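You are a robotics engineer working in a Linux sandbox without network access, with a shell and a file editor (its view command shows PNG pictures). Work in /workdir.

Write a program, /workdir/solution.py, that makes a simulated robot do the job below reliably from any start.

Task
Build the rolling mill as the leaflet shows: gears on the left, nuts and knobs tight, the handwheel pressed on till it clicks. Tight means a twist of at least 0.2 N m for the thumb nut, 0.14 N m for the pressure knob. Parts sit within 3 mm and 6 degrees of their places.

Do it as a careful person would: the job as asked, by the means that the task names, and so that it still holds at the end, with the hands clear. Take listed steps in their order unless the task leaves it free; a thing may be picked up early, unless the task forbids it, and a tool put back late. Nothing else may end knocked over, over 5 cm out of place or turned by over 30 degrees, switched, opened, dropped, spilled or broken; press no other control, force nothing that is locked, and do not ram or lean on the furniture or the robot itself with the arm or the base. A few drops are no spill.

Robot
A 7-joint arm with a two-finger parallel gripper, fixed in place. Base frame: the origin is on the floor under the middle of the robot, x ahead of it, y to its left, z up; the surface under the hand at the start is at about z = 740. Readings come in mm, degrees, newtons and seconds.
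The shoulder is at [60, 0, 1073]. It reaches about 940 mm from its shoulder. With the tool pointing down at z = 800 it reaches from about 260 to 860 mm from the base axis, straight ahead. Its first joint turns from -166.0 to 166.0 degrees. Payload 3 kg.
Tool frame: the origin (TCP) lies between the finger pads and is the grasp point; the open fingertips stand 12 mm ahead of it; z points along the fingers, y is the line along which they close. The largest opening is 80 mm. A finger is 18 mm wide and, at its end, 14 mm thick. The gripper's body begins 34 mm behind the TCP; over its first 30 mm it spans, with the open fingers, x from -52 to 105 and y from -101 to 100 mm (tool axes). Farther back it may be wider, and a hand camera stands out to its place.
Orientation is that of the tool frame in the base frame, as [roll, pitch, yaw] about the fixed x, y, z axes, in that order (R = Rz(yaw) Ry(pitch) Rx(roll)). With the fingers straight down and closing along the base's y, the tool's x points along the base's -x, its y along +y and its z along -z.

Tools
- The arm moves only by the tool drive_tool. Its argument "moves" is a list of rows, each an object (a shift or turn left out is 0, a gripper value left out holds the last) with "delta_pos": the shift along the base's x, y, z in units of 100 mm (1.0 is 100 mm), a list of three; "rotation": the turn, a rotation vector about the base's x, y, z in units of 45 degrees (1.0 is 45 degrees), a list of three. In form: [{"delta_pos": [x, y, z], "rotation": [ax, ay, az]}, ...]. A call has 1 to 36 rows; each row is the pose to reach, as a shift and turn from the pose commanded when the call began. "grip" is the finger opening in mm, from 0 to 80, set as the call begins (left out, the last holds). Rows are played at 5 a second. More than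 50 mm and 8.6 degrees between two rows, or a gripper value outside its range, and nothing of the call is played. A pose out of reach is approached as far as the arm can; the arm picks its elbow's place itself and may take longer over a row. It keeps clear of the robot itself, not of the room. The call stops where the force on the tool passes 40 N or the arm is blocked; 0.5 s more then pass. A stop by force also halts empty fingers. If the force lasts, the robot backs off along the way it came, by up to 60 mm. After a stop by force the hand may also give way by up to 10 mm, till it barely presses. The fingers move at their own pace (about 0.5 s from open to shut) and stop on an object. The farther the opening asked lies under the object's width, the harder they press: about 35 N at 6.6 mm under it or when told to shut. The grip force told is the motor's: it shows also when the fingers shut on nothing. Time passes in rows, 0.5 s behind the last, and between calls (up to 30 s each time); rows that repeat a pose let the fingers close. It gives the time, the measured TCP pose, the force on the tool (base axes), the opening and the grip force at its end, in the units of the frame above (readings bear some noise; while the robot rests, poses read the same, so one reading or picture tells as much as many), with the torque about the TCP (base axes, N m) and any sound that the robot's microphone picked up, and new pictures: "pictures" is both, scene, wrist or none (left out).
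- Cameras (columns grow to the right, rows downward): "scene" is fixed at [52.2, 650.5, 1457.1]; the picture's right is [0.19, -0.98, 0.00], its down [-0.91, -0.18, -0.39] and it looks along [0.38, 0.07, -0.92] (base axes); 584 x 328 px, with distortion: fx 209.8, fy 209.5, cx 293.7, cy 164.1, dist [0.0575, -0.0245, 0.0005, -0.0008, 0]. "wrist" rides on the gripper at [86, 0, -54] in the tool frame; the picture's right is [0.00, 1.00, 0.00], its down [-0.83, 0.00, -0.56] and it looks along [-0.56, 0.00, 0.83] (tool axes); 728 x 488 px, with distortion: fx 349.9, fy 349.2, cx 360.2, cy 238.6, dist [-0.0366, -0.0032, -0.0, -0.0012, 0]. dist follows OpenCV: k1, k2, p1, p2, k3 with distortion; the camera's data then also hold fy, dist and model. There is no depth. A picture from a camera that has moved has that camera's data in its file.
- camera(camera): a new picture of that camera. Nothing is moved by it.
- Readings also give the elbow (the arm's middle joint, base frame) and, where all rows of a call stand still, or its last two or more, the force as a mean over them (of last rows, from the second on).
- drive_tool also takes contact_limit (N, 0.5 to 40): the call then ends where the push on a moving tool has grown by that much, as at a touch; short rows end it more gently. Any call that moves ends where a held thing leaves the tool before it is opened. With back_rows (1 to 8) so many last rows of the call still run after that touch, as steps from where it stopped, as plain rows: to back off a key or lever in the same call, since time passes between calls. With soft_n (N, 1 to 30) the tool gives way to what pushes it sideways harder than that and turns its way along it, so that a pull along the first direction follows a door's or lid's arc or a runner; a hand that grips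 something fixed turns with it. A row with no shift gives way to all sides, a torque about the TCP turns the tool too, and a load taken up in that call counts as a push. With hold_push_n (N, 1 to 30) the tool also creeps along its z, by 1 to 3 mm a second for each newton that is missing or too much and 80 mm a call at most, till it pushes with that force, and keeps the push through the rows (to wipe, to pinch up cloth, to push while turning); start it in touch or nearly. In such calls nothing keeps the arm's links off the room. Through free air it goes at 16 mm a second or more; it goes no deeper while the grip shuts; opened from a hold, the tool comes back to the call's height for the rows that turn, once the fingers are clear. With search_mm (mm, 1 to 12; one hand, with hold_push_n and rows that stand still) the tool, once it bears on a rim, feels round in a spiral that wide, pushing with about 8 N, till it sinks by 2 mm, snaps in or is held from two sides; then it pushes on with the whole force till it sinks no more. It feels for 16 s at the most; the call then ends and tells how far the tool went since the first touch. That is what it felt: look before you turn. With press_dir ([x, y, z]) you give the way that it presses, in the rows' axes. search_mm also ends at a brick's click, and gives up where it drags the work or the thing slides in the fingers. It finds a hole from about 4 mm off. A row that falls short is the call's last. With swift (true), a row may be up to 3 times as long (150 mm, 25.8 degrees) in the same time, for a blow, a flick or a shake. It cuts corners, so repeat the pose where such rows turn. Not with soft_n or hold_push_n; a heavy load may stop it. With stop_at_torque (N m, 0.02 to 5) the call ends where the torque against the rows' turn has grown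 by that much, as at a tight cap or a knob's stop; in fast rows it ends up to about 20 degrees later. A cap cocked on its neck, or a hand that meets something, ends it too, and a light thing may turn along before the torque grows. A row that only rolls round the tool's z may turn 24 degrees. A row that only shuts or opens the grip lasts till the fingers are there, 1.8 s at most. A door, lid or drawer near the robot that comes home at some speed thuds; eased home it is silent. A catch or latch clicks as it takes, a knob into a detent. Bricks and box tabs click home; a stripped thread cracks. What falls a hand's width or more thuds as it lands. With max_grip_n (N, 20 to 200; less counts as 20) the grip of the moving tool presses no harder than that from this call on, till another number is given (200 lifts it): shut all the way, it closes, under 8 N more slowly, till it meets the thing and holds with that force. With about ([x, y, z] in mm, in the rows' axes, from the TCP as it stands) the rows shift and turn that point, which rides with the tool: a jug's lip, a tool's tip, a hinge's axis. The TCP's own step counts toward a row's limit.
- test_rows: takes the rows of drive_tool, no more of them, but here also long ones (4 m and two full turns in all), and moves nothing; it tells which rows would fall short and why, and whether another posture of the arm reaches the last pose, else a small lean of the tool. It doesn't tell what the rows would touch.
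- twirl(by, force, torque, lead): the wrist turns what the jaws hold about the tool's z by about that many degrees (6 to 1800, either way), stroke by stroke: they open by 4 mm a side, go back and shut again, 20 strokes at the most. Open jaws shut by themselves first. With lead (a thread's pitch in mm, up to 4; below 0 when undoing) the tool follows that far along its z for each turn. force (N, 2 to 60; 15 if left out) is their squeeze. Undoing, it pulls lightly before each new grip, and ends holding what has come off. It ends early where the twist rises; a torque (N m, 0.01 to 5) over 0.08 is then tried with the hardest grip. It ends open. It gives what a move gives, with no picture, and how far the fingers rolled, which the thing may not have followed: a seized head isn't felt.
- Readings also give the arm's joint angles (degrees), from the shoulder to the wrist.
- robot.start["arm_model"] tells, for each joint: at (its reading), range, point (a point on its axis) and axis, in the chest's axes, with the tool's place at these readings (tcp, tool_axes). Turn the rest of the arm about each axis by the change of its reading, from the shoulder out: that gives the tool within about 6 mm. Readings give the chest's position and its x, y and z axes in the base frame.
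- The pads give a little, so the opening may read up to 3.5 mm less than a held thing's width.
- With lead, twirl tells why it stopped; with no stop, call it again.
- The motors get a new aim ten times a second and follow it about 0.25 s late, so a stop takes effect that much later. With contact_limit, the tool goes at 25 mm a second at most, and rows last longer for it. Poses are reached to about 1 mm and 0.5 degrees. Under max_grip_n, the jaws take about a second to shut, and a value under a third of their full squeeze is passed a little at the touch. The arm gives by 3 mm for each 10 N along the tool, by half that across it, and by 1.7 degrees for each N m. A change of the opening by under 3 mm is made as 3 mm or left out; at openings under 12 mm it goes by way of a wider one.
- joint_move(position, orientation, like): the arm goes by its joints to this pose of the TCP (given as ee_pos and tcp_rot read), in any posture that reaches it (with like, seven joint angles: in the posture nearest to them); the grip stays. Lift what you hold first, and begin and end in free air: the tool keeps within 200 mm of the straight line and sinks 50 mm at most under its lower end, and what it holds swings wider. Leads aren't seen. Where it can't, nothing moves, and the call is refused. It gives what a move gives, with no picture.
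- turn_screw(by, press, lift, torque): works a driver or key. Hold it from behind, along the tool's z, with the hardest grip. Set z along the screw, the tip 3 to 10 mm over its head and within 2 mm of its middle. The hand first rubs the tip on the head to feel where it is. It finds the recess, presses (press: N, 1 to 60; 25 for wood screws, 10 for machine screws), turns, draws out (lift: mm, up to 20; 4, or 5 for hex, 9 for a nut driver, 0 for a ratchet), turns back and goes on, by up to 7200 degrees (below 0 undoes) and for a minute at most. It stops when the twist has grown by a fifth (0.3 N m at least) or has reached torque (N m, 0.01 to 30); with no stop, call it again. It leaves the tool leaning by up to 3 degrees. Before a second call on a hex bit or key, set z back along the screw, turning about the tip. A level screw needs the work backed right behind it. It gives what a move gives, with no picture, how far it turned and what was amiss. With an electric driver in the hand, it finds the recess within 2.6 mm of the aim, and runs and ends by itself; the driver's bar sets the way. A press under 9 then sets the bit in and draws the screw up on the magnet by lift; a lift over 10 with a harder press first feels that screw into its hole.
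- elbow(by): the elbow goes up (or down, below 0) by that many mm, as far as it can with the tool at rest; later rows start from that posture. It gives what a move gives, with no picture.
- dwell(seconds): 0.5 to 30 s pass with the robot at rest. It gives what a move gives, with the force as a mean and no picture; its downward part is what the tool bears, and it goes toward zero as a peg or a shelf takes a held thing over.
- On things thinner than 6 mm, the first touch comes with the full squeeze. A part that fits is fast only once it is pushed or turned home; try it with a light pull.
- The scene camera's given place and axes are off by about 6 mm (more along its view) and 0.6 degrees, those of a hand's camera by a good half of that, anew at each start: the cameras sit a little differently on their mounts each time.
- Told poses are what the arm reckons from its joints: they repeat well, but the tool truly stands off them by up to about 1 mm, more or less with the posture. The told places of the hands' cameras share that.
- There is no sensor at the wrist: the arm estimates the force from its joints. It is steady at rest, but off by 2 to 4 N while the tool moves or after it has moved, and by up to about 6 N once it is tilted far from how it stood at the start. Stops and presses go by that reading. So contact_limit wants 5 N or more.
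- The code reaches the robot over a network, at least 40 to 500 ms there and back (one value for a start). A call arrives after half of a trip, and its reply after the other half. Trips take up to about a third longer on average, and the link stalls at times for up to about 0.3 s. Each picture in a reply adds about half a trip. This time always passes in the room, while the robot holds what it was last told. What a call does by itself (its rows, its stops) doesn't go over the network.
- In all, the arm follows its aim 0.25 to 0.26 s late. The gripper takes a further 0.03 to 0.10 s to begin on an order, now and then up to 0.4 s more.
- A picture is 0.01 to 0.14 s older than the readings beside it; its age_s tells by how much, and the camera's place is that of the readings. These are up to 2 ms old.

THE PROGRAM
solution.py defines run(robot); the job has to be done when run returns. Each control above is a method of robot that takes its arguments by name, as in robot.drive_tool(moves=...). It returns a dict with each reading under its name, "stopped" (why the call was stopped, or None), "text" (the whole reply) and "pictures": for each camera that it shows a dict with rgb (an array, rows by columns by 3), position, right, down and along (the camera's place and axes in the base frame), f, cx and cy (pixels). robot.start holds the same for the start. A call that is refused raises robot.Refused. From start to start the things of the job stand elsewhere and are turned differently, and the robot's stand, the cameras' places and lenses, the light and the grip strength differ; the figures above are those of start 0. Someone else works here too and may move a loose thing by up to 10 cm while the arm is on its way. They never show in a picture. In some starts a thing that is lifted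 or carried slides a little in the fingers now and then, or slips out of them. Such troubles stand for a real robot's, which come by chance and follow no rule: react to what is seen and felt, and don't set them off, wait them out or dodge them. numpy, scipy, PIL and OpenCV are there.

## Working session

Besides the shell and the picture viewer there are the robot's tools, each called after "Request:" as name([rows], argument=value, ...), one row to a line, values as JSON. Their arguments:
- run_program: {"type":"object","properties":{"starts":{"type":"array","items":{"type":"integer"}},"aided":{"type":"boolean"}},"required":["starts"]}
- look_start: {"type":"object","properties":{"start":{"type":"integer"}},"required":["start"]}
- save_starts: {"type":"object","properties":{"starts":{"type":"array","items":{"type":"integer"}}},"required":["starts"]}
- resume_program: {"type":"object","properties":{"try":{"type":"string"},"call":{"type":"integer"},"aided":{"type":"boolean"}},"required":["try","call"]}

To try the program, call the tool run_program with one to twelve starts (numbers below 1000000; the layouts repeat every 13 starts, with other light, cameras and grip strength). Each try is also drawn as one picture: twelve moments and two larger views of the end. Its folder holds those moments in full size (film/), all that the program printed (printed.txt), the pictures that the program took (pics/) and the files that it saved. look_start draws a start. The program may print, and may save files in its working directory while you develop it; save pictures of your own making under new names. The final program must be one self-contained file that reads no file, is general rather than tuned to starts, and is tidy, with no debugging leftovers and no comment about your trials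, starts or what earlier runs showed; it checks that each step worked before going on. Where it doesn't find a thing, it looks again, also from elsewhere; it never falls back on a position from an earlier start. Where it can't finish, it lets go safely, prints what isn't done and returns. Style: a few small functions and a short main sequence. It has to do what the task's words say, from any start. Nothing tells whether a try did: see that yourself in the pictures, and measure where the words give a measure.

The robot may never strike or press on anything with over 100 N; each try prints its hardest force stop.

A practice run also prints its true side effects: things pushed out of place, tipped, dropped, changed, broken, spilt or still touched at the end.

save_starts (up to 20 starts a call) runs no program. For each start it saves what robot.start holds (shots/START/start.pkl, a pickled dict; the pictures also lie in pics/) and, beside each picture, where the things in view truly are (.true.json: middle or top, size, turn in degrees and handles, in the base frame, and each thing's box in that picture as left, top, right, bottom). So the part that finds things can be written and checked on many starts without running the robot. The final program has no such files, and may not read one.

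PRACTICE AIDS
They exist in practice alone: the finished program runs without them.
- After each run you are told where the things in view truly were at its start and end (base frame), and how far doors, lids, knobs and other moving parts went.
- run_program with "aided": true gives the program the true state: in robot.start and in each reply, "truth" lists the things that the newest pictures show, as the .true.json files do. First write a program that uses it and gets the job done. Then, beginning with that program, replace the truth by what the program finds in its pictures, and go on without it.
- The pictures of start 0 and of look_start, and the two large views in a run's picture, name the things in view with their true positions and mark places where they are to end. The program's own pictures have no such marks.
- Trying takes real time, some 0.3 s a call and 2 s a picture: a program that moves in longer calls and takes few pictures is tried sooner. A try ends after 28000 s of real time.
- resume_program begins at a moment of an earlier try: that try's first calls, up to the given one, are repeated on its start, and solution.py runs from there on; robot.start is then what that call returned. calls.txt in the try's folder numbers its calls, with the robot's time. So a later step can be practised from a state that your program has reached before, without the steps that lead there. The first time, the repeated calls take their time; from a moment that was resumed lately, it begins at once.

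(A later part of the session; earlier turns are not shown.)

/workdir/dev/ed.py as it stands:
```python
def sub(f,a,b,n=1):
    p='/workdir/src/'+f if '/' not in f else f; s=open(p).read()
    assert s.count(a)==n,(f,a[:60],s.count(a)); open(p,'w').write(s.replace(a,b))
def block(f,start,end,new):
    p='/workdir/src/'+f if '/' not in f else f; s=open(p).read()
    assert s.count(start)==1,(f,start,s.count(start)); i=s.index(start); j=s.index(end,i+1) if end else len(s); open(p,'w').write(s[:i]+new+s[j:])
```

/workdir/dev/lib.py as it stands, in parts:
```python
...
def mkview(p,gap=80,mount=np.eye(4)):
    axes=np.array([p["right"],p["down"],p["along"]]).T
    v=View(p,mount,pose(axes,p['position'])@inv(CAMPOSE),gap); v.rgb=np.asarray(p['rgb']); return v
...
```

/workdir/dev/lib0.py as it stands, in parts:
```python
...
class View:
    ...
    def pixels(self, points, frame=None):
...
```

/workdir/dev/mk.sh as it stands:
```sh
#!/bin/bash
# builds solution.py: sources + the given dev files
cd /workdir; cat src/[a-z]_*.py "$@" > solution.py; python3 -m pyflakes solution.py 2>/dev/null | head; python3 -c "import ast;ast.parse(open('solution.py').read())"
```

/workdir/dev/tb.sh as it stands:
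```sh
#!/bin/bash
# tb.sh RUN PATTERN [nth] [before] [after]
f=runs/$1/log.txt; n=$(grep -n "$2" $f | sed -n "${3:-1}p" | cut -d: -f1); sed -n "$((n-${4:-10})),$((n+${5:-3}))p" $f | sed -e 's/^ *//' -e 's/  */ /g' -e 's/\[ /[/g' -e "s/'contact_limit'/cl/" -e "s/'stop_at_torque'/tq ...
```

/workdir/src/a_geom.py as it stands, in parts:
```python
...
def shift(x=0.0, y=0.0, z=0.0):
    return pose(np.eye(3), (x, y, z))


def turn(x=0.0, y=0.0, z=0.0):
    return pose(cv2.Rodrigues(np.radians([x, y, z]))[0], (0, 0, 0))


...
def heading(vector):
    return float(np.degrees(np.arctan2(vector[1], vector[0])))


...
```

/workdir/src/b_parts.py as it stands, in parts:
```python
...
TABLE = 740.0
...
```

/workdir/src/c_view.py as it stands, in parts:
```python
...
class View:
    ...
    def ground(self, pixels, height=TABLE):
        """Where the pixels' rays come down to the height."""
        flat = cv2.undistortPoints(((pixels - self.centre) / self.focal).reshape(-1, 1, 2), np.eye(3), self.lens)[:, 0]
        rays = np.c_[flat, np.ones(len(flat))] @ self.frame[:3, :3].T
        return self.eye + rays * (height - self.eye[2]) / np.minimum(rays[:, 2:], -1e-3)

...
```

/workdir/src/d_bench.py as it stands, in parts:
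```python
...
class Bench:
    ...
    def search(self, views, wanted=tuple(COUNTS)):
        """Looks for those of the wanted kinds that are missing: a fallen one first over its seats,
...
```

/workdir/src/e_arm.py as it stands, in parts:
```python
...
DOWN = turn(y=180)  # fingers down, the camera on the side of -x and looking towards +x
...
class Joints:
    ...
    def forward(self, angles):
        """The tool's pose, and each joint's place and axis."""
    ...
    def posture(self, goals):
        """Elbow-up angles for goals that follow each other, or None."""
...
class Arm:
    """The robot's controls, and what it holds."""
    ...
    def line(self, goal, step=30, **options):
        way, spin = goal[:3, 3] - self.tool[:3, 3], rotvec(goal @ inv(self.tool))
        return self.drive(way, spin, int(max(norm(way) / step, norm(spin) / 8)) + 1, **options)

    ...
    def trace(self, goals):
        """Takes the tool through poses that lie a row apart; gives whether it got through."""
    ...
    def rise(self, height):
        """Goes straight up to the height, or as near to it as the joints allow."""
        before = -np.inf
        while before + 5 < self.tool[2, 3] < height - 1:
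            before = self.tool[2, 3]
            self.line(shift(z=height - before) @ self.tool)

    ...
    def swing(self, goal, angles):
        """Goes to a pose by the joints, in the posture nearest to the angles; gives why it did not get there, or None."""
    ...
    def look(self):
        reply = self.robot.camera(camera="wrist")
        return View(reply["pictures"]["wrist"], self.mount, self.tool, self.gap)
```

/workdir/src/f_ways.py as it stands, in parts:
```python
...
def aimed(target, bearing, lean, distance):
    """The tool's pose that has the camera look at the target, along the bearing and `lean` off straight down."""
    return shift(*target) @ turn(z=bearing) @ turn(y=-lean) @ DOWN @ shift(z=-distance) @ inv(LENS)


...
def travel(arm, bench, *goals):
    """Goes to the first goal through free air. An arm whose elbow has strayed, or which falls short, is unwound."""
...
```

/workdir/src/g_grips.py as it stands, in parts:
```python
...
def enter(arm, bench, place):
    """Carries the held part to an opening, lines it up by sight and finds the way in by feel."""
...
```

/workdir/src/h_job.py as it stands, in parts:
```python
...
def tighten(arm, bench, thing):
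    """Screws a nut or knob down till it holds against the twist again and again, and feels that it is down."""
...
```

Request:
run_program(starts=[46])

```text
start 46: the program ran to its end; ended at 6 s after 13 calls; force stops 0; side effects: none; picture: runs/046_start46/film.png
truly, at the start (base frame, mm): short bearing middle [4.0, 583.0, 749.0], turned 66.0 degrees; tall bearing middle [92.0, 638.0, 756.0], turned -35.0 degrees; black bearing middle [356.0, 629.0, 754.0], turned -76.0 degrees; short bearing middle [238.0, 388.0, 749.0], turned -116.0 degrees; tall bearing middle [225.0, 474.0, 756.0], turned 49.0 degrees; black bearing middle [290.0, 249.0, 754.0], turned -127.0 degrees; grooved roller middle [141.0, 731.0, 764.0], turned 29.0 degrees; plain roller middle [210.0, 761.0, 764.0], turned -148.0 degrees; mill bridge middle [434.0, 536.0, 756.0], turned -77.0 degrees; thumb nut middle [84.0, 496.0, 747.0], turned -107.0 degrees; pressure knob middle [355.0, 191.0, 752.0], turned -98.0 degrees; thumb nut middle [114.0, 453.0, 747.0], turned 135.0 degrees; pressure knob middle [469.0, 393.0, 752.0], turned 117.0 degrees; red handwheel middle [320.0, 432.0, 758.0], turned -65.0 degrees
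truly, at the end (base frame, mm): short bearing middle [4.0, 583.0, 749.0], turned 66.0 degrees; tall bearing middle [92.0, 638.0, 756.0], turned -35.0 degrees; black bearing middle [356.0, 629.0, 754.0], turned -76.0 degrees; short bearing middle [238.0, 388.0, 749.0], turned -116.0 degrees; tall bearing middle [225.0, 474.0, 756.0], turned 49.0 degrees; black bearing middle [290.0, 249.0, 754.0], turned -127.0 degrees; grooved roller middle [141.0, 731.0, 764.0], turned 29.0 degrees; plain roller middle [210.0, 761.0, 764.0], turned -148.0 degrees; mill bridge middle [434.0, 536.0, 756.0], turned -77.0 degrees; thumb nut middle [84.0, 496.0, 747.0], turned -107.0 degrees; pressure knob middle [355.0, 191.0, 752.0], turned -98.0 degrees; thumb nut middle [114.0, 453.0, 747.0], turned 135.0 degrees; pressure knob middle [469.0, 393.0, 752.0], turned 117.0 degrees; red handwheel middle [320.0, 432.0, 758.0], turned -65.0 degrees
((0, 0, 100), (500, 50, 100)) would fall short: row 2 (row 2: the arm would meet the robot's body; short by 421.0 mm and 0.0 degrees; another posture of the arm reaches the last po
((0, 0, 0), (500, 50, 0)) would fall short: row 2 (row 2: the arm would meet the robot's body; short by 400.0 mm and 0.0 degrees; another posture of the arm reaches the last po
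((0, 0, -100), (500, 50, -100)) would fall short: row 2 (row 2: the arm would meet the robot's body; short by 388.0 mm and 0.0 degrees; another posture of the arm reaches the last po
((0, 0, -200), (500, 50, -200)) would fall short: row 2 (row 2: the arm would meet the robot's body; short by 388.0 mm and 0.0 degrees; another posture of the arm reaches the last po
((0, 0, -300), (500, 50, -300)) would fall short: row 2 (row 2: the arm would meet the robot's body; short by 387.0 mm and 0.0 degrees; another posture of the arm reaches the last po
((0, -150, 0), (500, -100, 0)) would fall short: row 1, 2 (row 1: the arm would meet the robot's body; short by 100.0 mm and 0.0 degrees; another posture of the arm reaches the last
((0, -100, -200), (500, -50, -200)) would fall short: row 1, 2 (row 1: the arm would meet the robot's body; short by 123.0 mm and 0.0 degrees; another posture of the arm reaches the last
((0, 250, 0), (400, 250, 0)) would fall short: row 1, 2 (row 1: the arm would meet the robot's body; short by 78.0 mm and 0.0 degrees; another posture of the arm reaches the last 
((0, 0, -600),) every row is in reach
{'stopped': None, 'text': 'every row is in reach', 'every row is in reach': ''}
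[-171.  373.  996.] [ 46. -43.  72. 142.  46.  64.  87.]
[-171.  373.  996.] [ 34. -63.  91. 124.  17.  83. 103.]
```

```bash
cd /workdir; ls runs/046_start46/pics; python3 - <<'EOF'
import cv2,glob,numpy as np
fs=sorted(glob.glob('/workdir/runs/046_start46/pics/*wrist.png'))
ims=[cv2.imread(fs[0]),cv2.imread(fs[-1])]
cv2.imwrite('/workdir/dev/a.png',np.hstack(ims))
EOF
```

```text
000_scene.json
000_scene.png
000_wrist.json
000_wrist.png
014_wrist.json
014_wrist.png
```

View /workdir/dev/a.png

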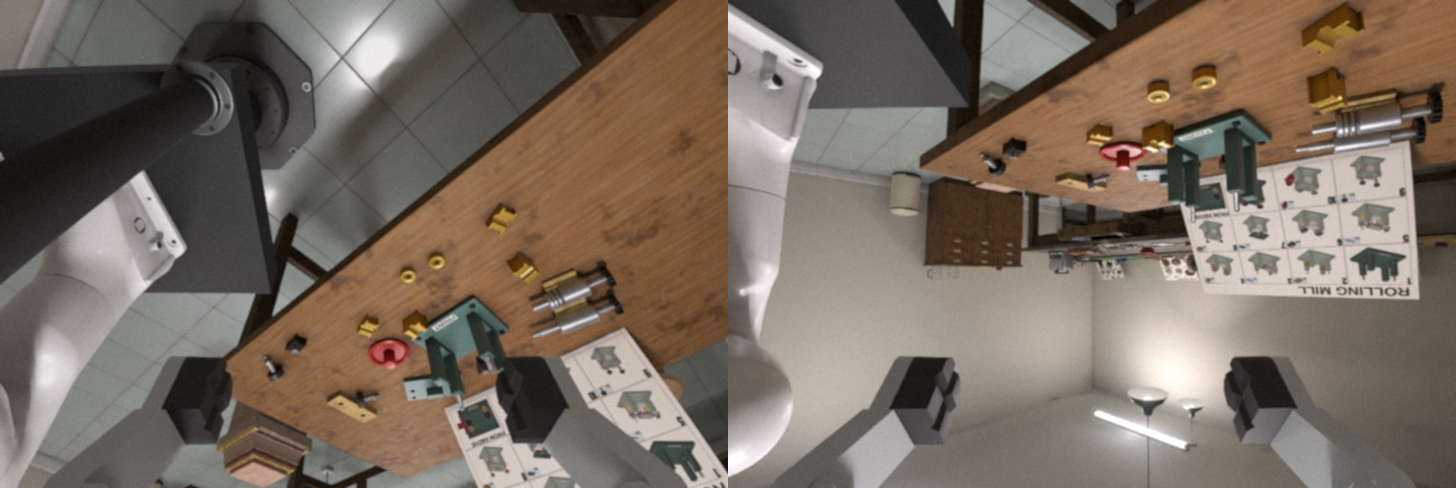

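```bash
cd /workdir; python3 - <<'EOF'
exec(open('/workdir/dev/lib.py').read())
import json
j=json.load(open('/workdir/runs/046_start46/pics/000_wrist.json')); j['rgb']=cv2.imread('/workdir/runs/046_start46/pics/000_wrist.png')[...,::-1]
v=mkview(j)
print(v.eye, v.ground(np.array([[200,97.],[245,63],[272,292],[0,70],[150,225],[195,75],[215,122]]),740))
for z in (740,900,1000,1100): print(z,v.pixels(np.array([[-60,170,z],[-160,180,z]])))
print(v.ground(np.array([[0,190.],[0,275]]),1000))
s=pickle.load(open('/workdir/runs/044_start46/trace.pkl','rb'))['start']; print([k for k in s], s['arm_model'].keys())
EOF
```

```text
[-258.2  371.9 1199.2] [[-161.38  172.24  740.  ]
 [-199.96  235.79  740.  ]
 [ 168.67  217.92  740.  ]
 [-199.93  -74.89  740.  ]
 [  28.51   45.72  740.  ]
 [-187.21  172.27  740.  ]
 [-129.96  184.37  740.  ]]
740 [[215.88 171.91]
 [206.36  98.08]]
900 [[163.65 234.32]
 [140.36 139.56]]
1000 [[107.32 302.87]
 [ 61.29 190.71]]
1100 [[ 11.95 423.26]
 [-92.6  297.69]]
[[-160.99  137.39 1000.  ]
 [ -88.21   93.93 1000.  ]]
['stopped', 'text', 'time_s', 'ee_pos', 'tcp_rot', 'contact_force', 'torque', 'finger_gap', 'finger_force', 'joint angles', 'elbow', 'chest position', 'chest axes', 'arm_model'] dict_keys(['at', 'range', 'point', 'axis', 'slides', 'tcp', 'tool_axes'])
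```

```bash
cd /workdir; for n in 36 51 60 21 68 80 48 38 75; do for d in $(ls -d runs/0[3-4]*_start$n 2>/dev/null); do echo $d unwinds $(grep -c "> unwind" $d/log.txt) short $(grep -c "out of reach\|body" $d/log.txt) $(head -c 150 $d/printed.txt | tr '\n' ' '); done; done;  sed -e 's/^ *//' -e 's/  */ /g' -e 's/\[ /[/g' -e 's/F \[[^]]*\] //' runs/037_start60/log.txt | cut -c1-150 | head -22
```

```text
runs/031_start36 unwinds 0 short 0 The rolling mill is built. calls 927 pics 101 cpu 80 t 1757
runs/032_start51 unwinds 0 short 0 Stopped: the camera could not be trued on the mill's base. Not mounted: short bearing, short bearing, grooved roller, tall bearing, tall bearing, plai
runs/036_start51 unwinds short None [ 550. -50. 1040.] [-17. -8. 11. 132. 2. 56. -7.] None [ 503. -89. 1238.] [ 502. -89. 1238.] [ -20. 19. -6. 78. 35. 144. -144.]
runs/037_start51 unwinds 1 short 0 Trying again: the short bearing slipped out of the fingers. Trying again: the grooved roller slipped out of the fingers. Stopped: no grooved roller wa
runs/037_start60 unwinds 0 short 0 Trying again: the tall bearing slipped out of the fingers. Trying again: the thumb nut is no longer where it was. Trying again: the thumb nut slipped
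runs/041_start68 unwinds 1 short 0 Trying again: the short bearing slipped out of the fingers. Trying again: the thumb nut slipped out of the fingers. The rolling mill is built. calls 1
runs/044_start80 unwinds 2 short 0 Trying again: the tall bearing is no longer where it was. The rolling mill is built. calls 824 pics 85 cpu 105 t 1696
runs/032_start48 unwinds 0 short 0 Trying again: the tall bearing is no longer where it was. The rolling mill is built. calls 897 pics 88 cpu 82 t 2120
runs/031_start38 unwinds 0 short 2 Trying again: stopped in row 1: the arm was blocked (arm near the robot's body); the commanded pose is now the measured one. Trying again: it found no
runs/044_start75 unwinds 2 short 0 Trying again: the short bearing is no longer where it was. The rolling mill is built. calls 892 pics 100 cpu 119 t 1755
PLAN {9: [1], 10: [1], 11: [1], 12: [1], 13: [0.763280808499603]}
> find_mill 
. 1 1s d2 [387.4 135.6 1129.9] t0 g 80.1 q21,-37,1,145,1,72,22 
. 2 6s d21 [300.5 363.8 1128.4] t18 g 80.1 q63,-32,-6,146,-4,47,-80 
. 3 11s d20 [105.1 517.7 1126.9] t34 g 80.1 q100,-21,-16,145,-12,22,-171 
. 4 pic 1
. 5 14s d8 [359.2 424.8 1127.6] t34 g 80.1 q79,-22,-25,144,-20,23,-166 
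. 6 pic 2
. 7 16s d8 [529.5 219.2 1127. ] t35 g 80.1 q58,-24,-34,144,-31,24,-158 
. 8 pic 3
. 9 19s d8 [577.4 -45. 1126.5] t34 g 80.1 q37,-27,-42,143,-38,27,-153 
. 10 pic 4
< find_mill [578.6 164.6 740. ] cpu3.2
> true_camera 
. 11 26s d12 [61.4 19.2 246.6] t2 g 80.1 q47,7,-36,125,3,49,-98 
. 12 pic 5
. 13 31s d20 [-29.8 -57. 247.8] t2 g 80.1 q53,-1,-30,133,2,50,49 
. 14 pic 6
. 15 36s d21 [-35.2 44.7 232.2] t9 g 80.1 q37,20,-20,106,8,65,-99 
. 16 40s d14 [-33.6 106.6 222.4] t14 g 80.1 q23,33,-7,85,4,76,-182 
. 17 pic 7
. 18 43s d8 [51.9 98.9 222.3] t14 g 80.1 q21,27,-15,97,16,69,-153 grep: runs/036_start51/log.txt: No such file or directory
grep: runs/036_start51/log.txt: No such file or directory
```

```bash
cd /workdir; ls runs/036_start51/pics; cat runs/036_start51/printed.txt; python3 - <<'EOF'
import cv2,glob,numpy as np
fs=sorted(glob.glob('/workdir/runs/036_start51/pics/*wrist.png'))
cv2.imwrite('/workdir/dev/a.png',np.hstack([cv2.imread(f) for f in fs[-2:]]))
EOF
```

```text
000_scene.json
000_scene.png
000_wrist.json
000_wrist.png
005_wrist.json
005_wrist.png
007_wrist.json
007_wrist.png
None [ 550.  -50. 1040.] [-17.  -8.  11. 132.   2.  56.  -7.]
None [ 503.  -89. 1238.] [ 502.  -89. 1238.] [ -20.   19.   -6.   78.   35.  144. -144.]
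None [ 406. -190. 1288.] [ 407. -191. 1288.] [ -27.    9.   -7.   77.    9.  147. -170.]
```

View /workdir/dev/a.png

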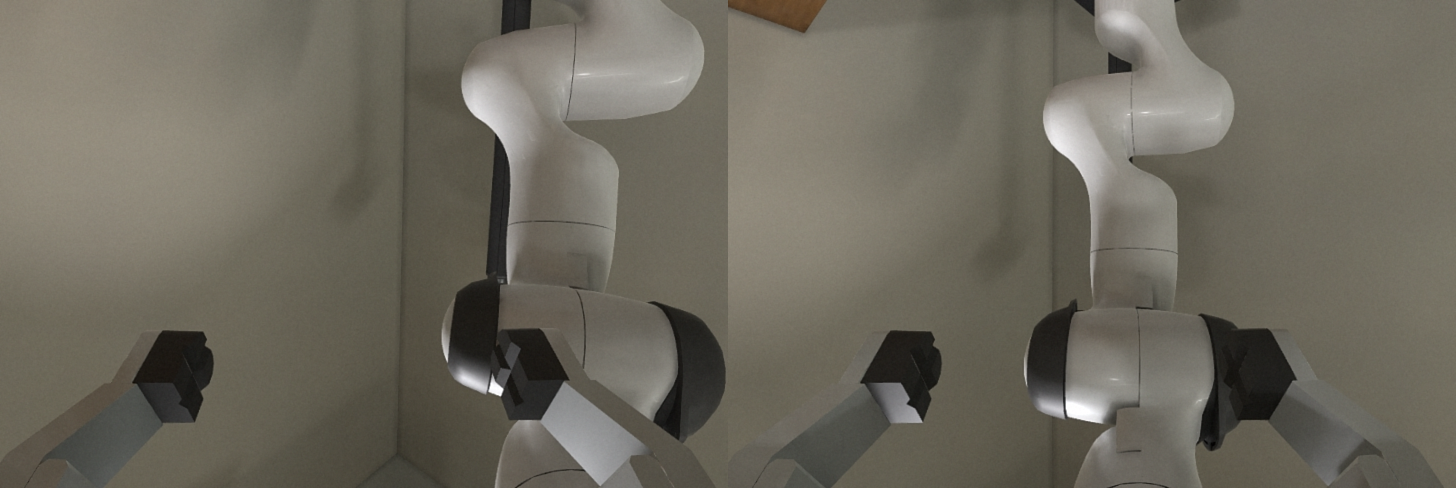

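```bash
cd /workdir; cat > dev/x5.py <<'EOF'

def run(robot):
    arm=Arm(robot); np.set_printoptions(precision=0,suppress=True)
    g=shift(560,-50,1100)@DOWN
    print(arm.swing(g,arm.joints.posture([g])[0]))
    tool=aimed(np.array([-60,340,1250.]),150,92,640)
    for _ in range(2): arm.line(tool)
    print(arm.tool[:3,3],tool[:3,3],arm.angles); arm.look()
EOF
dev/mk.sh dev/x5.py
```

```text
(no output)
```

Request:
run_program(starts=[36])

```text
start 36: the program ran to its end; ended at 8 s after 4 calls; force stops 0; side effects: none; picture: runs/047_start36/film.png
truly, at the start (base frame, mm): short bearing middle [546.0, 627.0, 749.0], turned 111.0 degrees; tall bearing middle [375.0, 229.0, 756.0], turned 6.0 degrees; black bearing middle [707.0, 482.0, 754.0], turned 0.0 degrees; short bearing middle [683.0, 194.0, 749.0], turned -52.0 degrees; tall bearing middle [738.0, 320.0, 756.0], turned 46.0 degrees; black bearing middle [789.0, -30.0, 754.0], turned 89.0 degrees; grooved roller middle [523.0, 435.0, 764.0], turned 28.0 degrees; plain roller middle [592.0, 464.0, 764.0], turned -149.0 degrees; mill bridge middle [625.0, 105.0, 756.0], turned -5.0 degrees; thumb nut middle [391.0, 312.0, 747.0], turned -63.0 degrees; pressure knob middle [419.0, -92.0, 752.0], turned 177.0 degrees; thumb nut middle [474.0, 304.0, 747.0], turned -19.0 degrees; pressure knob middle [702.0, -130.0, 752.0], turned -86.0 degrees; red handwheel middle [429.0, 105.0, 758.0], turned -34.0 degrees; roller rest middle [557.0, 450.0, 746.0], turned -58.0 degrees
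truly, at the end (base frame, mm): short bearing middle [546.0, 627.0, 749.0], turned 111.0 degrees; tall bearing middle [375.0, 229.0, 756.0], turned 6.0 degrees; black bearing middle [707.0, 482.0, 754.0], turned 0.0 degrees; short bearing middle [683.0, 194.0, 749.0], turned -52.0 degrees; tall bearing middle [738.0, 320.0, 756.0], turned 46.0 degrees; black bearing middle [789.0, -30.0, 754.0], turned 89.0 degrees; grooved roller middle [523.0, 435.0, 764.0], turned 28.0 degrees; plain roller middle [592.0, 464.0, 764.0], turned -149.0 degrees; mill bridge middle [625.0, 105.0, 756.0], turned -5.0 degrees; thumb nut middle [391.0, 312.0, 747.0], turned -63.0 degrees; pressure knob middle [419.0, -92.0, 752.0], turned 177.0 degrees; thumb nut middle [474.0, 304.0, 747.0], turned -19.0 degrees; pressure knob middle [702.0, -130.0, 752.0], turned -86.0 degrees; red handwheel middle [429.0, 105.0, 758.0], turned -34.0 degrees
None
[ 415.   66. 1272.] [ 415.   66. 1272.] [  14.   -4.  -19.   99.   30.  136. -143.]
```

```bash
cd /workdir; cp $(ls runs/047_start36/pics/*wrist.png | tail -1) dev/a.png
```

```text
(no output)
```

View /workdir/dev/a.png

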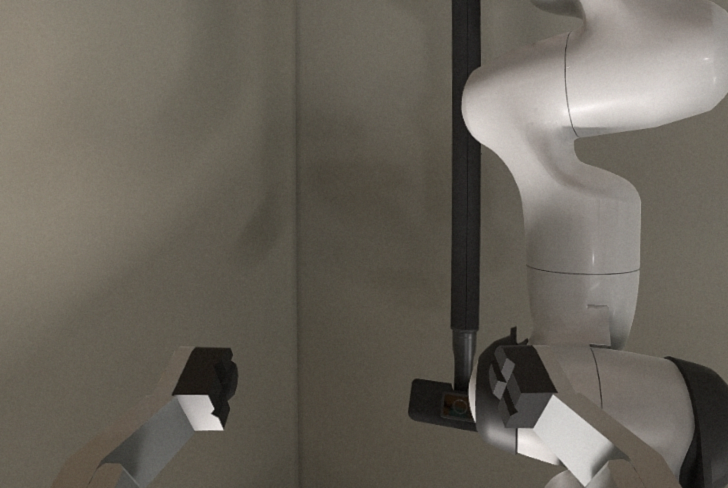

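```bash
cd /workdir; cat > dev/x5.py <<'EOF'

def run(robot):
    arm=Arm(robot); np.set_printoptions(precision=0,suppress=True); J=arm.joints
    def show(tag,r=''): print(tag,r,arm.tool[:3,3],arm.angles,np.array(arm.reply['elbow']))
    def t(*pts):
        r=robot.test_rows(moves=[{'delta_pos':[x/100 for x in p]} for p in pts]); print(pts, r['text'][:90].replace('\n',' '), )
    for dz in (300,400,500): t((0,0,dz),(400,0,dz))
    t((-200,-200,0),(-100,-350,0))
    plain=J.posture([arm.tool])[0]; print(plain)
    show('A',arm.swing(arm.tool,plain))
    q0=arm.angles.copy(); goal=np.array([60,-15,0,130,0,65,q0[6]])
    for k in range(1,9):
        q=q0+(goal-q0)*k/8; r=arm.swing(J.forward(q)[0],q); show(f'B{k}',r)
        if r: break
    for k in range(1,5):
        q=arm.angles+(-8,0,0,0,0,0,0); r=arm.swing(J.forward(q)[0],q); show(f'C{k}',r)
        if r: break
    arm.look()
EOF
dev/mk.sh dev/x5.py
```

```text
(no output)
```

Request:
run_program(starts=[46])

```text
start 46: the program ran to its end; ended at 2 s after 8 calls; force stops 0; side effects: none; picture: runs/048_start46/film.png
truly, at the start (base frame, mm): short bearing middle [4.0, 583.0, 749.0], turned 66.0 degrees; tall bearing middle [92.0, 638.0, 756.0], turned -35.0 degrees; black bearing middle [356.0, 629.0, 754.0], turned -76.0 degrees; short bearing middle [238.0, 388.0, 749.0], turned -116.0 degrees; tall bearing middle [225.0, 474.0, 756.0], turned 49.0 degrees; black bearing middle [290.0, 249.0, 754.0], turned -127.0 degrees; grooved roller middle [141.0, 731.0, 764.0], turned 29.0 degrees; plain roller middle [210.0, 761.0, 764.0], turned -148.0 degrees; mill bridge middle [434.0, 536.0, 756.0], turned -77.0 degrees; thumb nut middle [84.0, 496.0, 747.0], turned -107.0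 degrees; pressure knob middle [355.0, 191.0, 752.0], turned -98.0 degrees; thumb nut middle [114.0, 453.0, 747.0], turned 135.0 degrees; pressure knob middle [469.0, 393.0, 752.0], turned 117.0 degrees; red handwheel middle [320.0, 432.0, 758.0], turned -65.0 degrees
truly, at the end (base frame, mm): short bearing middle [4.0, 583.0, 749.0], turned 66.0 degrees; tall bearing middle [92.0, 638.0, 756.0], turned -35.0 degrees; black bearing middle [356.0, 629.0, 754.0], turned -76.0 degrees; short bearing middle [238.0, 388.0, 749.0], turned -116.0 degrees; tall bearing middle [225.0, 474.0, 756.0], turned 49.0 degrees; black bearing middle [290.0, 249.0, 754.0], turned -127.0 degrees; grooved roller middle [141.0, 731.0, 764.0], turned 29.0 degrees; plain roller middle [210.0, 761.0, 764.0], turned -148.0 degrees; mill bridge middle [434.0, 536.0, 756.0], turned -77.0 degrees; thumb nut middle [84.0, 496.0, 747.0], turned -107.0 degrees; pressure knob middle [355.0, 191.0, 752.0], turned -98.0 degrees; thumb nut middle [114.0, 453.0, 747.0], turned 135.0 degrees; pressure knob middle [469.0, 393.0, 752.0], turned 117.0 degrees; red handwheel middle [320.0, 432.0, 758.0], turned -65.0 degrees
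((0, 0, 300), (400, 0, 300)) would fall short: row 1, 2 (row 1: the arm would meet the robot's body; short by 200.0 mm 
((0, 0, 400), (400, 0, 400)) would fall short: row 1, 2 (row 1: the arm would meet the robot's body; short by 300.0 mm 
((0, 0, 500), (400, 0, 500)) would fall short: row 1, 2 (row 1: the arm would meet the robot's body; short by 400.0 mm 
((-200, -200, 0), (-100, -350, 0)) every row is in reach
[ 60. -37.  50. 129.  28.  79.  98.]
A None [-172.  373. 1146.] [ 60. -37.  50. 129.  28.  78.  98.] [ -67.  -96. 1358.]
B1 it found no way there; nothing moved [-172.  373. 1146.] [ 60. -37.  50. 129.  28.  78.  98.] [ -67.  -96. 1358.]
C1 it found no way there; nothing moved [-172.  373. 1146.] [ 60. -37.  50. 129.  28.  78.  98.] [ -67.  -96. 1358.]
```

```bash
cd /workdir; cat > dev/x5.py <<'EOF'

def run(robot):
    arm=Arm(robot); np.set_printoptions(precision=0,suppress=True); J=arm.joints
    def show(tag,r=''): print(tag,r,arm.tool[:3,3],arm.angles,np.array(arm.reply['elbow']))
    def go(goal,tag,n=3):
        for q in np.linspace(arm.angles,goal,n+1)[1:]:
            r=arm.swing(J.forward(q)[0],q); show(tag,r)
            if r: return False
        return True
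    def home(b,reach,h,roll): return shift(*arm.joints.shoulder[:2], h) @ turn(z=b) @ shift(reach) @ turn(z=-roll) @ DOWN
    g=home(60,480,1110,-100); gq=J.posture([g])[0]
    go(arm.angles+(35,0,0,0,0,0,0),'away',1)
    show('home',arm.swing(g,gq))
    q=arm.angles.copy(); q[1]=-30; q[3]=45; q[5]=100
    go(q,'up',2)
    show('home',arm.swing(g,gq))
    q=arm.angles.copy(); q[0]=60; q[2]=0; q[4]=0
    go(q,'round',2)
    show('home',arm.swing(g,gq))
EOF
dev/mk.sh dev/x5.py
```

```text
(no output)
```

Request:
run_program(starts=[46])

```text
start 46: the program ran to its end; ended at 14 s after 8 calls; force stops 0; side effects: none; picture: runs/049_start46/film.png
truly, at the start (base frame, mm): short bearing middle [4.0, 583.0, 749.0], turned 66.0 degrees; tall bearing middle [92.0, 638.0, 756.0], turned -35.0 degrees; black bearing middle [356.0, 629.0, 754.0], turned -76.0 degrees; short bearing middle [238.0, 388.0, 749.0], turned -116.0 degrees; tall bearing middle [225.0, 474.0, 756.0], turned 49.0 degrees; black bearing middle [290.0, 249.0, 754.0], turned -127.0 degrees; grooved roller middle [141.0, 731.0, 764.0], turned 29.0 degrees; plain roller middle [210.0, 761.0, 764.0], turned -148.0 degrees; mill bridge middle [434.0, 536.0, 756.0], turned -77.0 degrees; thumb nut middle [84.0, 496.0, 747.0], turned -107.0 degrees; pressure knob middle [355.0, 191.0, 752.0], turned -98.0 degrees; thumb nut middle [114.0, 453.0, 747.0], turned 135.0 degrees; pressure knob middle [469.0, 393.0, 752.0], turned 117.0 degrees; red handwheel middle [320.0, 432.0, 758.0], turned -65.0 degrees
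truly, at the end (base frame, mm): short bearing middle [4.0, 583.0, 749.0], turned 66.0 degrees; tall bearing middle [92.0, 638.0, 756.0], turned -35.0 degrees; black bearing middle [356.0, 629.0, 754.0], turned -76.0 degrees; short bearing middle [238.0, 388.0, 749.0], turned -116.0 degrees; tall bearing middle [225.0, 474.0, 756.0], turned 49.0 degrees; black bearing middle [290.0, 249.0, 754.0], turned -127.0 degrees; grooved roller middle [141.0, 731.0, 764.0], turned 29.0 degrees; plain roller middle [210.0, 761.0, 764.0], turned -148.0 degrees; mill bridge middle [434.0, 536.0, 756.0], turned -77.0 degrees; thumb nut middle [84.0, 496.0, 747.0], turned -107.0 degrees; pressure knob middle [355.0, 191.0, 752.0], turned -98.0 degrees; thumb nut middle [114.0, 453.0, 747.0], turned 135.0 degrees; pressure knob middle [469.0, 393.0, 752.0], turned 117.0 degrees; red handwheel middle [320.0, 432.0, 758.0], turned -65.0 degrees; screw holder middle [512.0, 356.0, 748.0], turned -44.0 degrees
away None [-344.  172. 1146.] [ 97. -36.  49. 129.  27.  78.  99.] [  14. -148. 1361.]
home it found no way there; nothing moved [-344.  172. 1146.] [ 97. -36.  49. 129.  27.  78.  99.] [  14. -148. 1361.]
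up None [-437.   61. 1438.] [ 96. -33.  49.  87.  27.  89.  98.] [  12. -134. 1367.]
up None [-349. -119. 1660.] [ 96. -30.  50.  44.  27. 100.  98.] [   9. -117. 1374.]
home None [ 300.  415. 1110.] [  60.  -13.   -0.  128.   -0.   66. -100.] [  64.    6. 1400.]
round None [ 300.  415. 1110.] [  60.  -13.   -0.  128.   -0.   66. -100.] [  64.    6. 1400.]
round None [ 300.  415. 1110.] [  60.  -13.   -0.  128.   -0.   66. -100.] [  64.    6. 1400.]
home None [ 300.  415. 1110.] [  60.  -13.   -0.  128.   -0.   66. -100.] [  64.    6. 1400.]
```

```bash
cd /workdir; cat > /tmp/e5.py <<'EOF'
exec(open('/workdir/dev/ed.py').read())
block('f_ways.py','def unwind(','def travel(','''def unhook(arm):
    """Frees an arm that is caught behind the robot's mast: it turns away from the mast and reaches up over it."""
    away = arm.angles + (35 * np.sign(arm.tool[1, 3]), 0, 0, 0, 0, 0, 0)
    upright = np.r_[away[0], -30, away[2], 45, away[4], 100, away[6]]
    for angles in (away, (away + upright) / 2, upright):
        arm.swing(arm.joints.forward(angles)[0], angles)


def unwind(arm, roll):
    """Brings the arm by its joints into a plain posture high above the table, with the last joint near `roll`, if it can."""
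    arm.rise(TABLE + 330)
    bearing = heading(arm.tool[:3, 3] - arm.joints.shoulder)
    for reach, more in ((480, 0), (540, -30)) if arm.tool[2, 3] > TABLE + 240 else ():
        home = (shift(*arm.joints.shoulder[:2], TABLE + 370) @ turn(z=np.clip(bearing, -45, 75) + more) @ shift(reach)
                @ turn(z=-np.clip(roll, -170, 80)) @ DOWN)
        if not arm.swing(home, arm.joints.posture([home])[0]):
            return
        if abs(bearing) > 95 and not more:
            unhook(arm)


''')
EOF
python3 /tmp/e5.py; W=170 dev/tb.sh 044_start77 "slipped out" 1 12 0 | sed -e 's/F \[[^]]*\] //' -e 's/q[-0-9,]* //'; grep -v '^ *\. ' runs/044_start77/log.txt | grep -E "locate short\[|plan_move" | tail -8 | cut -c1-100; cat dev/slips.py; python3 dev/slips.py 041 044
```

```text
. 113 pic 28
. 114 269s d2 [399.7 -99.4 49.1] t0 g 45.0 
. 115 270s d2 [399.7 -99.3 49.1] t0 g 45.0 
. 116 273s d10 {cl: 9.0} [399.9 -98.8 14.9] t0 g 45.0 
. 117 274s d2 {cl: 9.4} [399.8 -98.7 13.8] t0 g 45.0 
. 118 275s d3 {'grip': 0.0} [399.7 -98.7 13.8] t0 g 24.8 
. 119 277s d5 [399.8 -98.9 43. ] t0 g 25.1 
< take tcp in part [0. 0.9 13.8] pivot 0.3
> insert 
> enter 
. 120 279s d6 [400.4 -99.4 171. ] t0 g 25.1 
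. 121 282s d14 [-48.7 1.3 169.5] t0 g 0.0 row 14: the held thing left the tool
! enter the short bearing slipped out of the fingers
 > plan_move 
 ! plan_move the short bearing lies where the hand cannot take it
 < locate short[-12.8 -12.4  21.6] r0  cpu3.6
 > plan_move 
 ! plan_move the short bearing lies where the hand cannot take it
 < locate short[-12.6 -12.3  21.8] r0  cpu3.5
 > plan_move 
 ! plan_move the short bearing lies where the hand cannot take it
import re,glob,sys
for f in sorted(sum([glob.glob(f'runs/{r}*/log.txt') for r in sys.argv[1:]],[])):
    L=open(f).read().split('\n'); last=-9
    for i,l in enumerate(L):
        if 'slipped' in l and l.strip().startswith('!'):
            if i-last>3:
                calls=[x for x in L[:i] if re.match(r' *\. \d+ \d+s',x)][-2:]
                pos=[re.sub(r' +',' ',re.search(r'\[[^\]]*\] t\d+',c)[0]) for c in calls]
                nxt=next((x.strip() for x in L[i:] if re.match(r' *[<!] locate',x)),'')
                print(f[5:16],l.split()[1],l.split('the ')[1].split(' slipped')[0],*pos,'thud' in calls[-1],'=>',re.sub(r' +',' ',nxt)[9:80])
            last=i
041_start62 enter short bearing [-159.6 -179.2 170. ] t0 [-128.7 -140.3 170.1] t0 True => short[-139.5 -153.2 9. ] r0 cpu1.9
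041_start62 enter short bearing [-139.1 -152.9 170.2] t0 [-26.4 -46.1 170.3] t1 True => short[-10.6 -86.6 9. ] r0 cpu1.8
041_start62 take tall bearing [-55.5 157.6 25.6] t0 [-55.3 158. 55.7] t0 False => tall[-53.9 157.5 16.5] r0 cpu1.7
041_start62 enter tall bearing [ 35.7 -205.2 56.5] t0 [ 36.4 -205.5 199.9] t0 True => tall[ 27.4 -85.3 12.5] r2 cpu2.0
041_start62 enter bridge [-160.4 -181. 171. ] t0 [-110.6 -108.1 173.1] t0 True => bridge[-129.2 -175. 15.8] r0 cpu2.0
041_start62 enter pressure knob [306. 74.5 80.4] t0 [306.2 74.8 199.9] t0 True => knob[ 357.1 -161.5 11.8] r1 cpu1.8
041_start64 enter short bearing [-105.4 117.2 44.5] t0 [-105.2 116.5 169.9] t0 True => short[-107.1 119.9 9. ] r0 cpu2.1
041_start64 enter short bearing [-107.1 120.6 170.1] t0 [-26.5 66.2 170.3] t0 True => short[ 326.1 -180.6 9. ] r0 cpu2.0
041_start64 set_down short bearing [-51.1 109.2 85.1] t18 [-122. 87.7 85.3] t19 False => short[-58.8 92.2 12.5] r2 cpu1.7
041_start68 set_down short bearing [-92.1 -91. 84.9] t0 [ -67.3 -102.5 84.9] t0 False => short[-81. -85.6 9. ] r0 cpu2.7
041_start68 enter thumb nut [-140.1 -160.2 44.2] t0 [-139.8 -159.8 153.4] t0 False => nut[ -45.9 -216.9 7.1] r0 cpu1.4
041_start69 take thumb nut [-117.2 -120.4 14.2] t0 [-117.3 -120.3 44.1] t0 False => nut[-117.6 -120.1 7.1] r0 cpu1.6
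041_start71 take thumb nut [-127.3 -153.4 13.7] t0 [-127. -152.6 43.7] t0 False => nut[-127.5 -151.8 7.1] r0 cpu1.5
041_start71 enter thumb nut [-127.4 -151.6 170.5] t0 [-71.4 -55.6 170.2] t0 True => nut[-138. -220.4 7.1] r2 cpu1.5
041_start71 recover pressure knob [-47.4 0.5 161.4] t1 [-47.4 0.1 212.3] t1 False => knob[-47.3 0.8 139.1] r0 cpu4.5
044_start73 enter short bearing [ 86.2 -186.9 170.5] t1 [ 48.5 -5.1 169.6] t0 True => short[-378. -72.1 9. ] r0 cpu1.9
044_start73 enter black bearing [ 230.9 -130.6 44.1] t0 [ 231. -129.8 160.8] t0 False => black[245.1 -97.8 14. ] r0 cpu2.2
044_start73 take thumb nut [-118.9 -66.5 14.4] t0 [-119. -66.1 43.9] t0 False => nut[-118.8 -67.7 7.1] r0 cpu2.4
044_start73 enter pressure knob [246.2 -13.8 110. ] t30 [308.6 75.4 110.9] t42 False => knob[416.9 133.9 11.8] r1 cpu3.0
044_start76 set_down tall bearing [ 32.6 112.7 46.1] t12 [ 32.7 112.5 167. ] t12 False => tall[-307.2 -122.2 16.5] r0 cpu1.9
044_start77 enter short bearing [400.4 -99.4 171. ] t0 [-48.7 1.3 169.5] t0 False => short[-12.7 -12.1 21.6] r0 cpu3.9
044_start81 enter pressure knob [419.9 59.3 48.6] t36 [420.4 59.8 84.5] t36 False => knob[452.6 61. 25.6] r3 cpu2.1
```

```bash
cd /workdir; f() { sed -e 's/q[-0-9,]* //' -e 's/the commanded pose.*//' ; }; W=170 dev/tb.sh 044_start74 "! insert the pressure knob did not go" 1 18 0 | f; echo; W=170 dev/tb.sh 044_start74 "! insert the pressure knob did not go" 2 16 0 | f; echo;  W=170 dev/tb.sh 044_start81 "! insert the pressure knob did not go" 1 16 0 | f
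```

```text
. 822 1521s d6 {cl: 6.0} [-49.4 -2.3 166.5] t0 F [-1.6 -0.9 0.5] g 32.6 row 3: touch; 
. 823 1522s d2 [-47.4 -3.4 166.6] t0 F [-0.3 -0.7 0.4] g 32.6 
. 824 1523s d2 [-47.1 -3.4 167.3] t0 F [-1.4 -1.5 -0.6] g 32.6 
. 825 1525s d6 {cl: 6.0} [-47.2 -3. 166.7] t0 F [-2.1 -1.3 0.6] g 32.6 row 3: touch; 
. 826 1526s d2 [-46.3 -3.1 166.6] t0 F [-2.3 -1.4 0.3] g 32.6 
. 827 1526s d2 [-45.1 -2.4 167.5] t0 F [-2.3 -1.2 -0.1] g 32.6 
. 828 1528s d6 {cl: 6.0} [-44.9 -2.3 166.5] t0 F [-2.6 -1.4 0.5] g 32.6 row 3: touch; 
. 829 1529s d6 {cl: 5.4} [-44.9 -2.2 166.4] t0 F [-2.6 -1.2 0.8] g 32.6 row 3: touch; 
. 830 1530s d2 [-45.1 -1.2 167.4] t0 F [-2.5 -1.1 -0.2] g 32.6 
. 831 1531s d2 [-44.2 -1.3 167.2] t0 F [-2.8 -1.2 -0.1] g 32.6 
. 832 1532s d6 {cl: 6.0} [-43.9 -1.3 164.9] t0 F [-2.3 -1.7 1.3] g 32.6 row 4: touch; 
. 833 1534s d5 {cl: 5.0} [-43.9 -1.1 164.8] t0 F [-2.1 -1.8 0.9] g 32.6 row 3: touch; 
. 834 1535s d4 [-47.7 -0.1 164.8] t0 F [-2.1 -2.2 0.8] g 32.6 
< enter left [-0.5 0.3 13.1]
. 835 1536s d11 {cl: 7.0} [-47.9 0.2 164.8] t0 F [-2.2 -1.6 1.4] g 32.6 row 3: touch; 
. 836 1540s d16 {tq: 0.32} [-47.8 -0.5 164.6] t1 F [-0.7 0.2 2.8] g 32.6 
. 837 1542s d6 {cl: 7.0} [-47.5 -1. 167.9] t1 F [-0.8 -0.3 -0.7] g 32.6 
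. 838 1543s d2 [-47.7 -0.7 173.8] t1 F [-1.7 -1. -0.9] g 32.6 
! insert the pressure knob did not go into its place

. 1053 1831s d2 [-45.9 -4.2 168. ] t0 F [-1.4 -0.3 0.5] g 32.5 
. 1054 1832s d2 [-44.8 -3.3 168.7] t0 F [-1.3 -0.1 0.6] g 32.5 
. 1055 1833s d2 [-45. -4.4 168.7] t1 F [-1.5 -0.3 1. ] g 32.5 
. 1056 1834s d6 {cl: 6.0} [-45. -4. 167.1] t1 F [-1.7 -0.6 2. ] g 32.5 row 4: touch; 
. 1057 1835s d5 {cl: 5.0} [-44.9 -3.8 167. ] t1 F [-1.4 -0.9 2. ] g 32.5 row 3: touch; 
. 1058 1836s d2 [-44.9 -4. 167.8] t1 F [-1.4 -0.6 0.6] g 32.5 
. 1059 1837s d2 [-43.3 -2.6 168.8] t1 F [-1.6 -0.7 0.5] g 32.5 
. 1060 1838s d2 [-43.1 -2.5 167.9] t0 F [-1.6 -0.7 0.2] g 32.5 
. 1061 1840s d6 {cl: 6.0} [-43.4 -2.6 165.2] t0 F [-1.7 -0.7 1.3] g 32.5 row 5: touch; 
. 1062 1841s d5 {cl: 5.0} [-43.4 -2.5 165.2] t0 F [-1.5 -0.8 1.1] g 32.5 row 3: touch; 
. 1063 1842s d3 [-46.8 -0.9 165.1] t0 F [-1.2 -1.1 0.6] g 32.5 
< enter left [-0.2 -0.1 12.8]
. 1064 1844s d11 {cl: 7.0} [-47. -0.7 165. ] t0 F [-1.4 -1.3 1.5] g 32.5 row 4: touch; 
. 1065 1847s d16 {tq: 0.32} [-46.3 0.6 164.8] t0 F [-3. -0.9 3. ] g 32.5 
. 1066 1849s d6 {cl: 7.0} [-46.8 0.5 168. ] t0 F [-2. -0.5 -0.6] g 32.5 
. 1067 1850s d2 [-46.9 0.6 175. ] t0 F [-2.7 -0.7 0.1] g 32.5 
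! insert the pressure knob did not go into its place

. 838 1529s d5 {cl: 5.0} [-46.3 -4.2 166.5] t1 F [0.2 0.9 0.7] g 32.4 row 3: touch; 
. 839 1530s d2 [-46. -4.6 167.5] t1 F [0.1 0.4 -1. ] g 32.4 
. 840 1531s d2 [-45. -3.6 167.3] t0 F [-0.2 -0.2 -0.7] g 32.4 
. 841 1532s d2 [-44.5 -3.4 167.5] t0 F [-0.6 -0.3 0.7] g 32.4 
. 842 1534s d6 {cl: 6.0} [-44.6 -3.2 166.4] t0 F [-0.7 -0.5 1.6] g 32.4 row 4: touch; 
. 843 1535s d6 {cl: 5.1} [-44.6 -3.1 166.3] t0 F [-1.1 -0.8 1.9] g 32.4 row 3: touch; 
. 844 1536s d2 [-44.6 -3.2 167.1] t0 F [-1.5 -0.6 1. ] g 32.4 
. 845 1537s d2 [-43.4 -2.5 167.8] t0 F [-0.5 -0.8 1.1] g 32.4 
. 846 1538s d2 [-44.4 -1.3 167.9] t1 F [-0.9 -0.7 1.1] g 32.4 
. 847 1539s d6 {cl: 6.0} [-44.5 -1.2 164.6] t0 F [-1.1 -0.8 1.8] g 32.4 row 5: touch; 
. 848 1541s d5 {cl: 5.3} [-44.5 -1.2 164.6] t0 F [-0.9 -0.7 1.8] g 32.4 row 3: touch; 
< enter left [-1.8 -2.6 12.7]
. 849 1542s d11 {cl: 7.0} [-44.5 -1. 164.5] t0 F [-0.7 -0.6 1.9] g 32.4 row 3: touch; 
. 850 1546s d15 {tq: 0.32} [-43.6 -1.2 164.7] t1 F [1.5 2. 1.9] g 32.4 
. 851 1548s d6 {cl: 7.0} [-43.7 -0.8 168. ] t1 F [0.5 1.8 -1.5] g 32.4 
. 852 1549s d2 [-43.6 -0.9 174. ] t1 F [-0.3 0.6 -1.2] g 32.4 
! insert the pressure knob did not go into its place
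```

```bash
cd /workdir; cat > dev/k3.py <<'EOF'
# taps per knob entry
import re,glob,sys,numpy as np
np.set_printoptions(precision=1,suppress=True,sign=' ')
for f in sorted(sum([glob.glob(f'runs/{r}*/log.txt') for r in sys.argv[1:]],[])):
    s=open(f).read(); out=[]
    for part in re.split(r'\n> mount ',s)[1:]:
        if not part.startswith('knob'): continue
        for m in re.finditer(r'> (insert|set_down) *\n *> enter(.*?)([<!]) enter ([^\n]*)(.*?)([<!]) (insert|set_down)',part,re.S):
            t=m[2][m[2].find('< check_hold'):]
            n=len(re.findall(r"contact_limit': 6.0",t)); l=re.search(r'\[(.*?)\]',m[4])
            out.append(f"{m[1][0]}{n}{'' if not l else np.array(l[1].split(),float)}{'' if m[6]=='<' else 'FAIL'}")
    print(f[5:16],' '.join(out).replace('[ ','[').replace('  ',' '))
EOF
python3 dev/k3.py 044; for d in runs/044*; do echo -n "$(echo $d | cut -c15-16): "; python3 - $d <<'EOF'
import re,sys
s=open(sys.argv[1]+'/log.txt').read()
print([(len(re.findall("torque': 0.32",m[1])),len(re.findall("torque': 0.25",m[1])),re.findall(r'high (\S+)',m[1])) for m in re.finditer(r'> tighten(.*?)[<!] tighten',s,re.S)])
EOF
done
```

```text
044_start46 
044_start70 i1[ 0.5  0.7 10.9] s19FAIL s20FAIL s3[-2.4 -0.2 5.6] i11[2.9 0.2 9.1]
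044_start72 s6[-0.7 1.8 5.1] i1[0.8 0.1 9.5] s1[-0.4 0.3 5.3] i1[0.6 -0.6 9.7]
044_start73 s0FAIL s1[0.2 -0.2 5.3] s1[-0.1 0.5 5.1] i9[3.  0.2 9.4] s1[0.2 -0.2 4.9] i2[2.4 -0.4 9.7]
044_start74 i2[ 2.5  0.5 10. ] s1[-0.3 0.5 5.3] i16[-0.5 0.3 13.1]FAIL s19FAIL s1[0.1 0.2 5.2] i16[-0.2 -0.1 12.8]FAIL s19FAIL s1[-0.4 0.1 4.7] i8[3. -0.1 9.8]
044_start75 s1[0.4 0.1 5. ] i1[0.7 0.3 9.8] s1[-0. -0.3 5.2] i1[-0.1 -0.2 9.1]
044_start76 s3[1.7 -0.6 5.7] i4[2.  0.9 9.4] s1[-0.3 0.3 5.7] i3[2.1 0.4 9.3]
044_start77 
044_start78 s1[0.7 0.1 5.7] i11[1.7 1.1 9.6] s1[-0.2 -0.4 4.4] i4[1.8 0.2 9.5]
044_start79 s1[-0.5 -0.6 9.5]FAIL s1[-0.9 -0.5 9.3]FAIL s1[-0.4 0.2 5.2] i1[ 0.5  0.2 10. ] s1[-0.9 -0.2 5.3] i1[0.8 -0.3 9.8]
044_start80 i1[0.9 -0. 10.1] s1[-0.6 -0.5 5.2] i2[1.4 -0.8 9.6]
044_start81 i3[2.1 0.6 9.6] s4[1.9 -0.1 6. ] i18[-1.8 -2.6 12.7]FAIL s19FAIL s0FAIL s4[1.2 -2.1 5. ] i11[2.2 0.4 9.5]
46: []
70: [(10, 7, ['0.4']), (8, 4, ['-0.2']), (8, 5, ['0.8']), (8, 4, ['-0.6'])]
72: [(9, 6, ['1.0']), (16, 21, ['1.6']), (8, 4, ['1.0']), (8, 5, ['1.1'])]
73: [(8, 4, ['1.5']), (8, 4, ['1.9']), (8, 4, ['0.8']), (8, 4, ['0.9'])]
74: [(12, 13, ['0.2']), (9, 8, ['1.5']), (8, 4, ['0.8']), (8, 4, ['1.2'])]
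75: [(8, 4, ['1.7']), (8, 4, ['1.6']), (8, 4, ['2.0']), (8, 4, ['1.9'])]
76: [(9, 7, ['1.1']), (9, 7, ['0.6']), (8, 5, ['1.9']), (8, 4, ['1.3'])]
77: []
78: [(8, 4, ['1.9']), (11, 10, ['1.4']), (8, 4, ['2.3']), (8, 4, ['1.5'])]
79: [(9, 5, ['1.0']), (9, 6, ['0.3']), (8, 4, ['0.8']), (8, 4, ['0.6'])]
80: [(9, 6, ['0.1']), (8, 4, ['0.6']), (9, 6, ['1.3']), (8, 4, ['1.2'])]
81: [(8, 4, ['0.4']), (8, 4, ['0.3']), (8, 4, ['0.6']), (8, 4, ['1.3'])]
```

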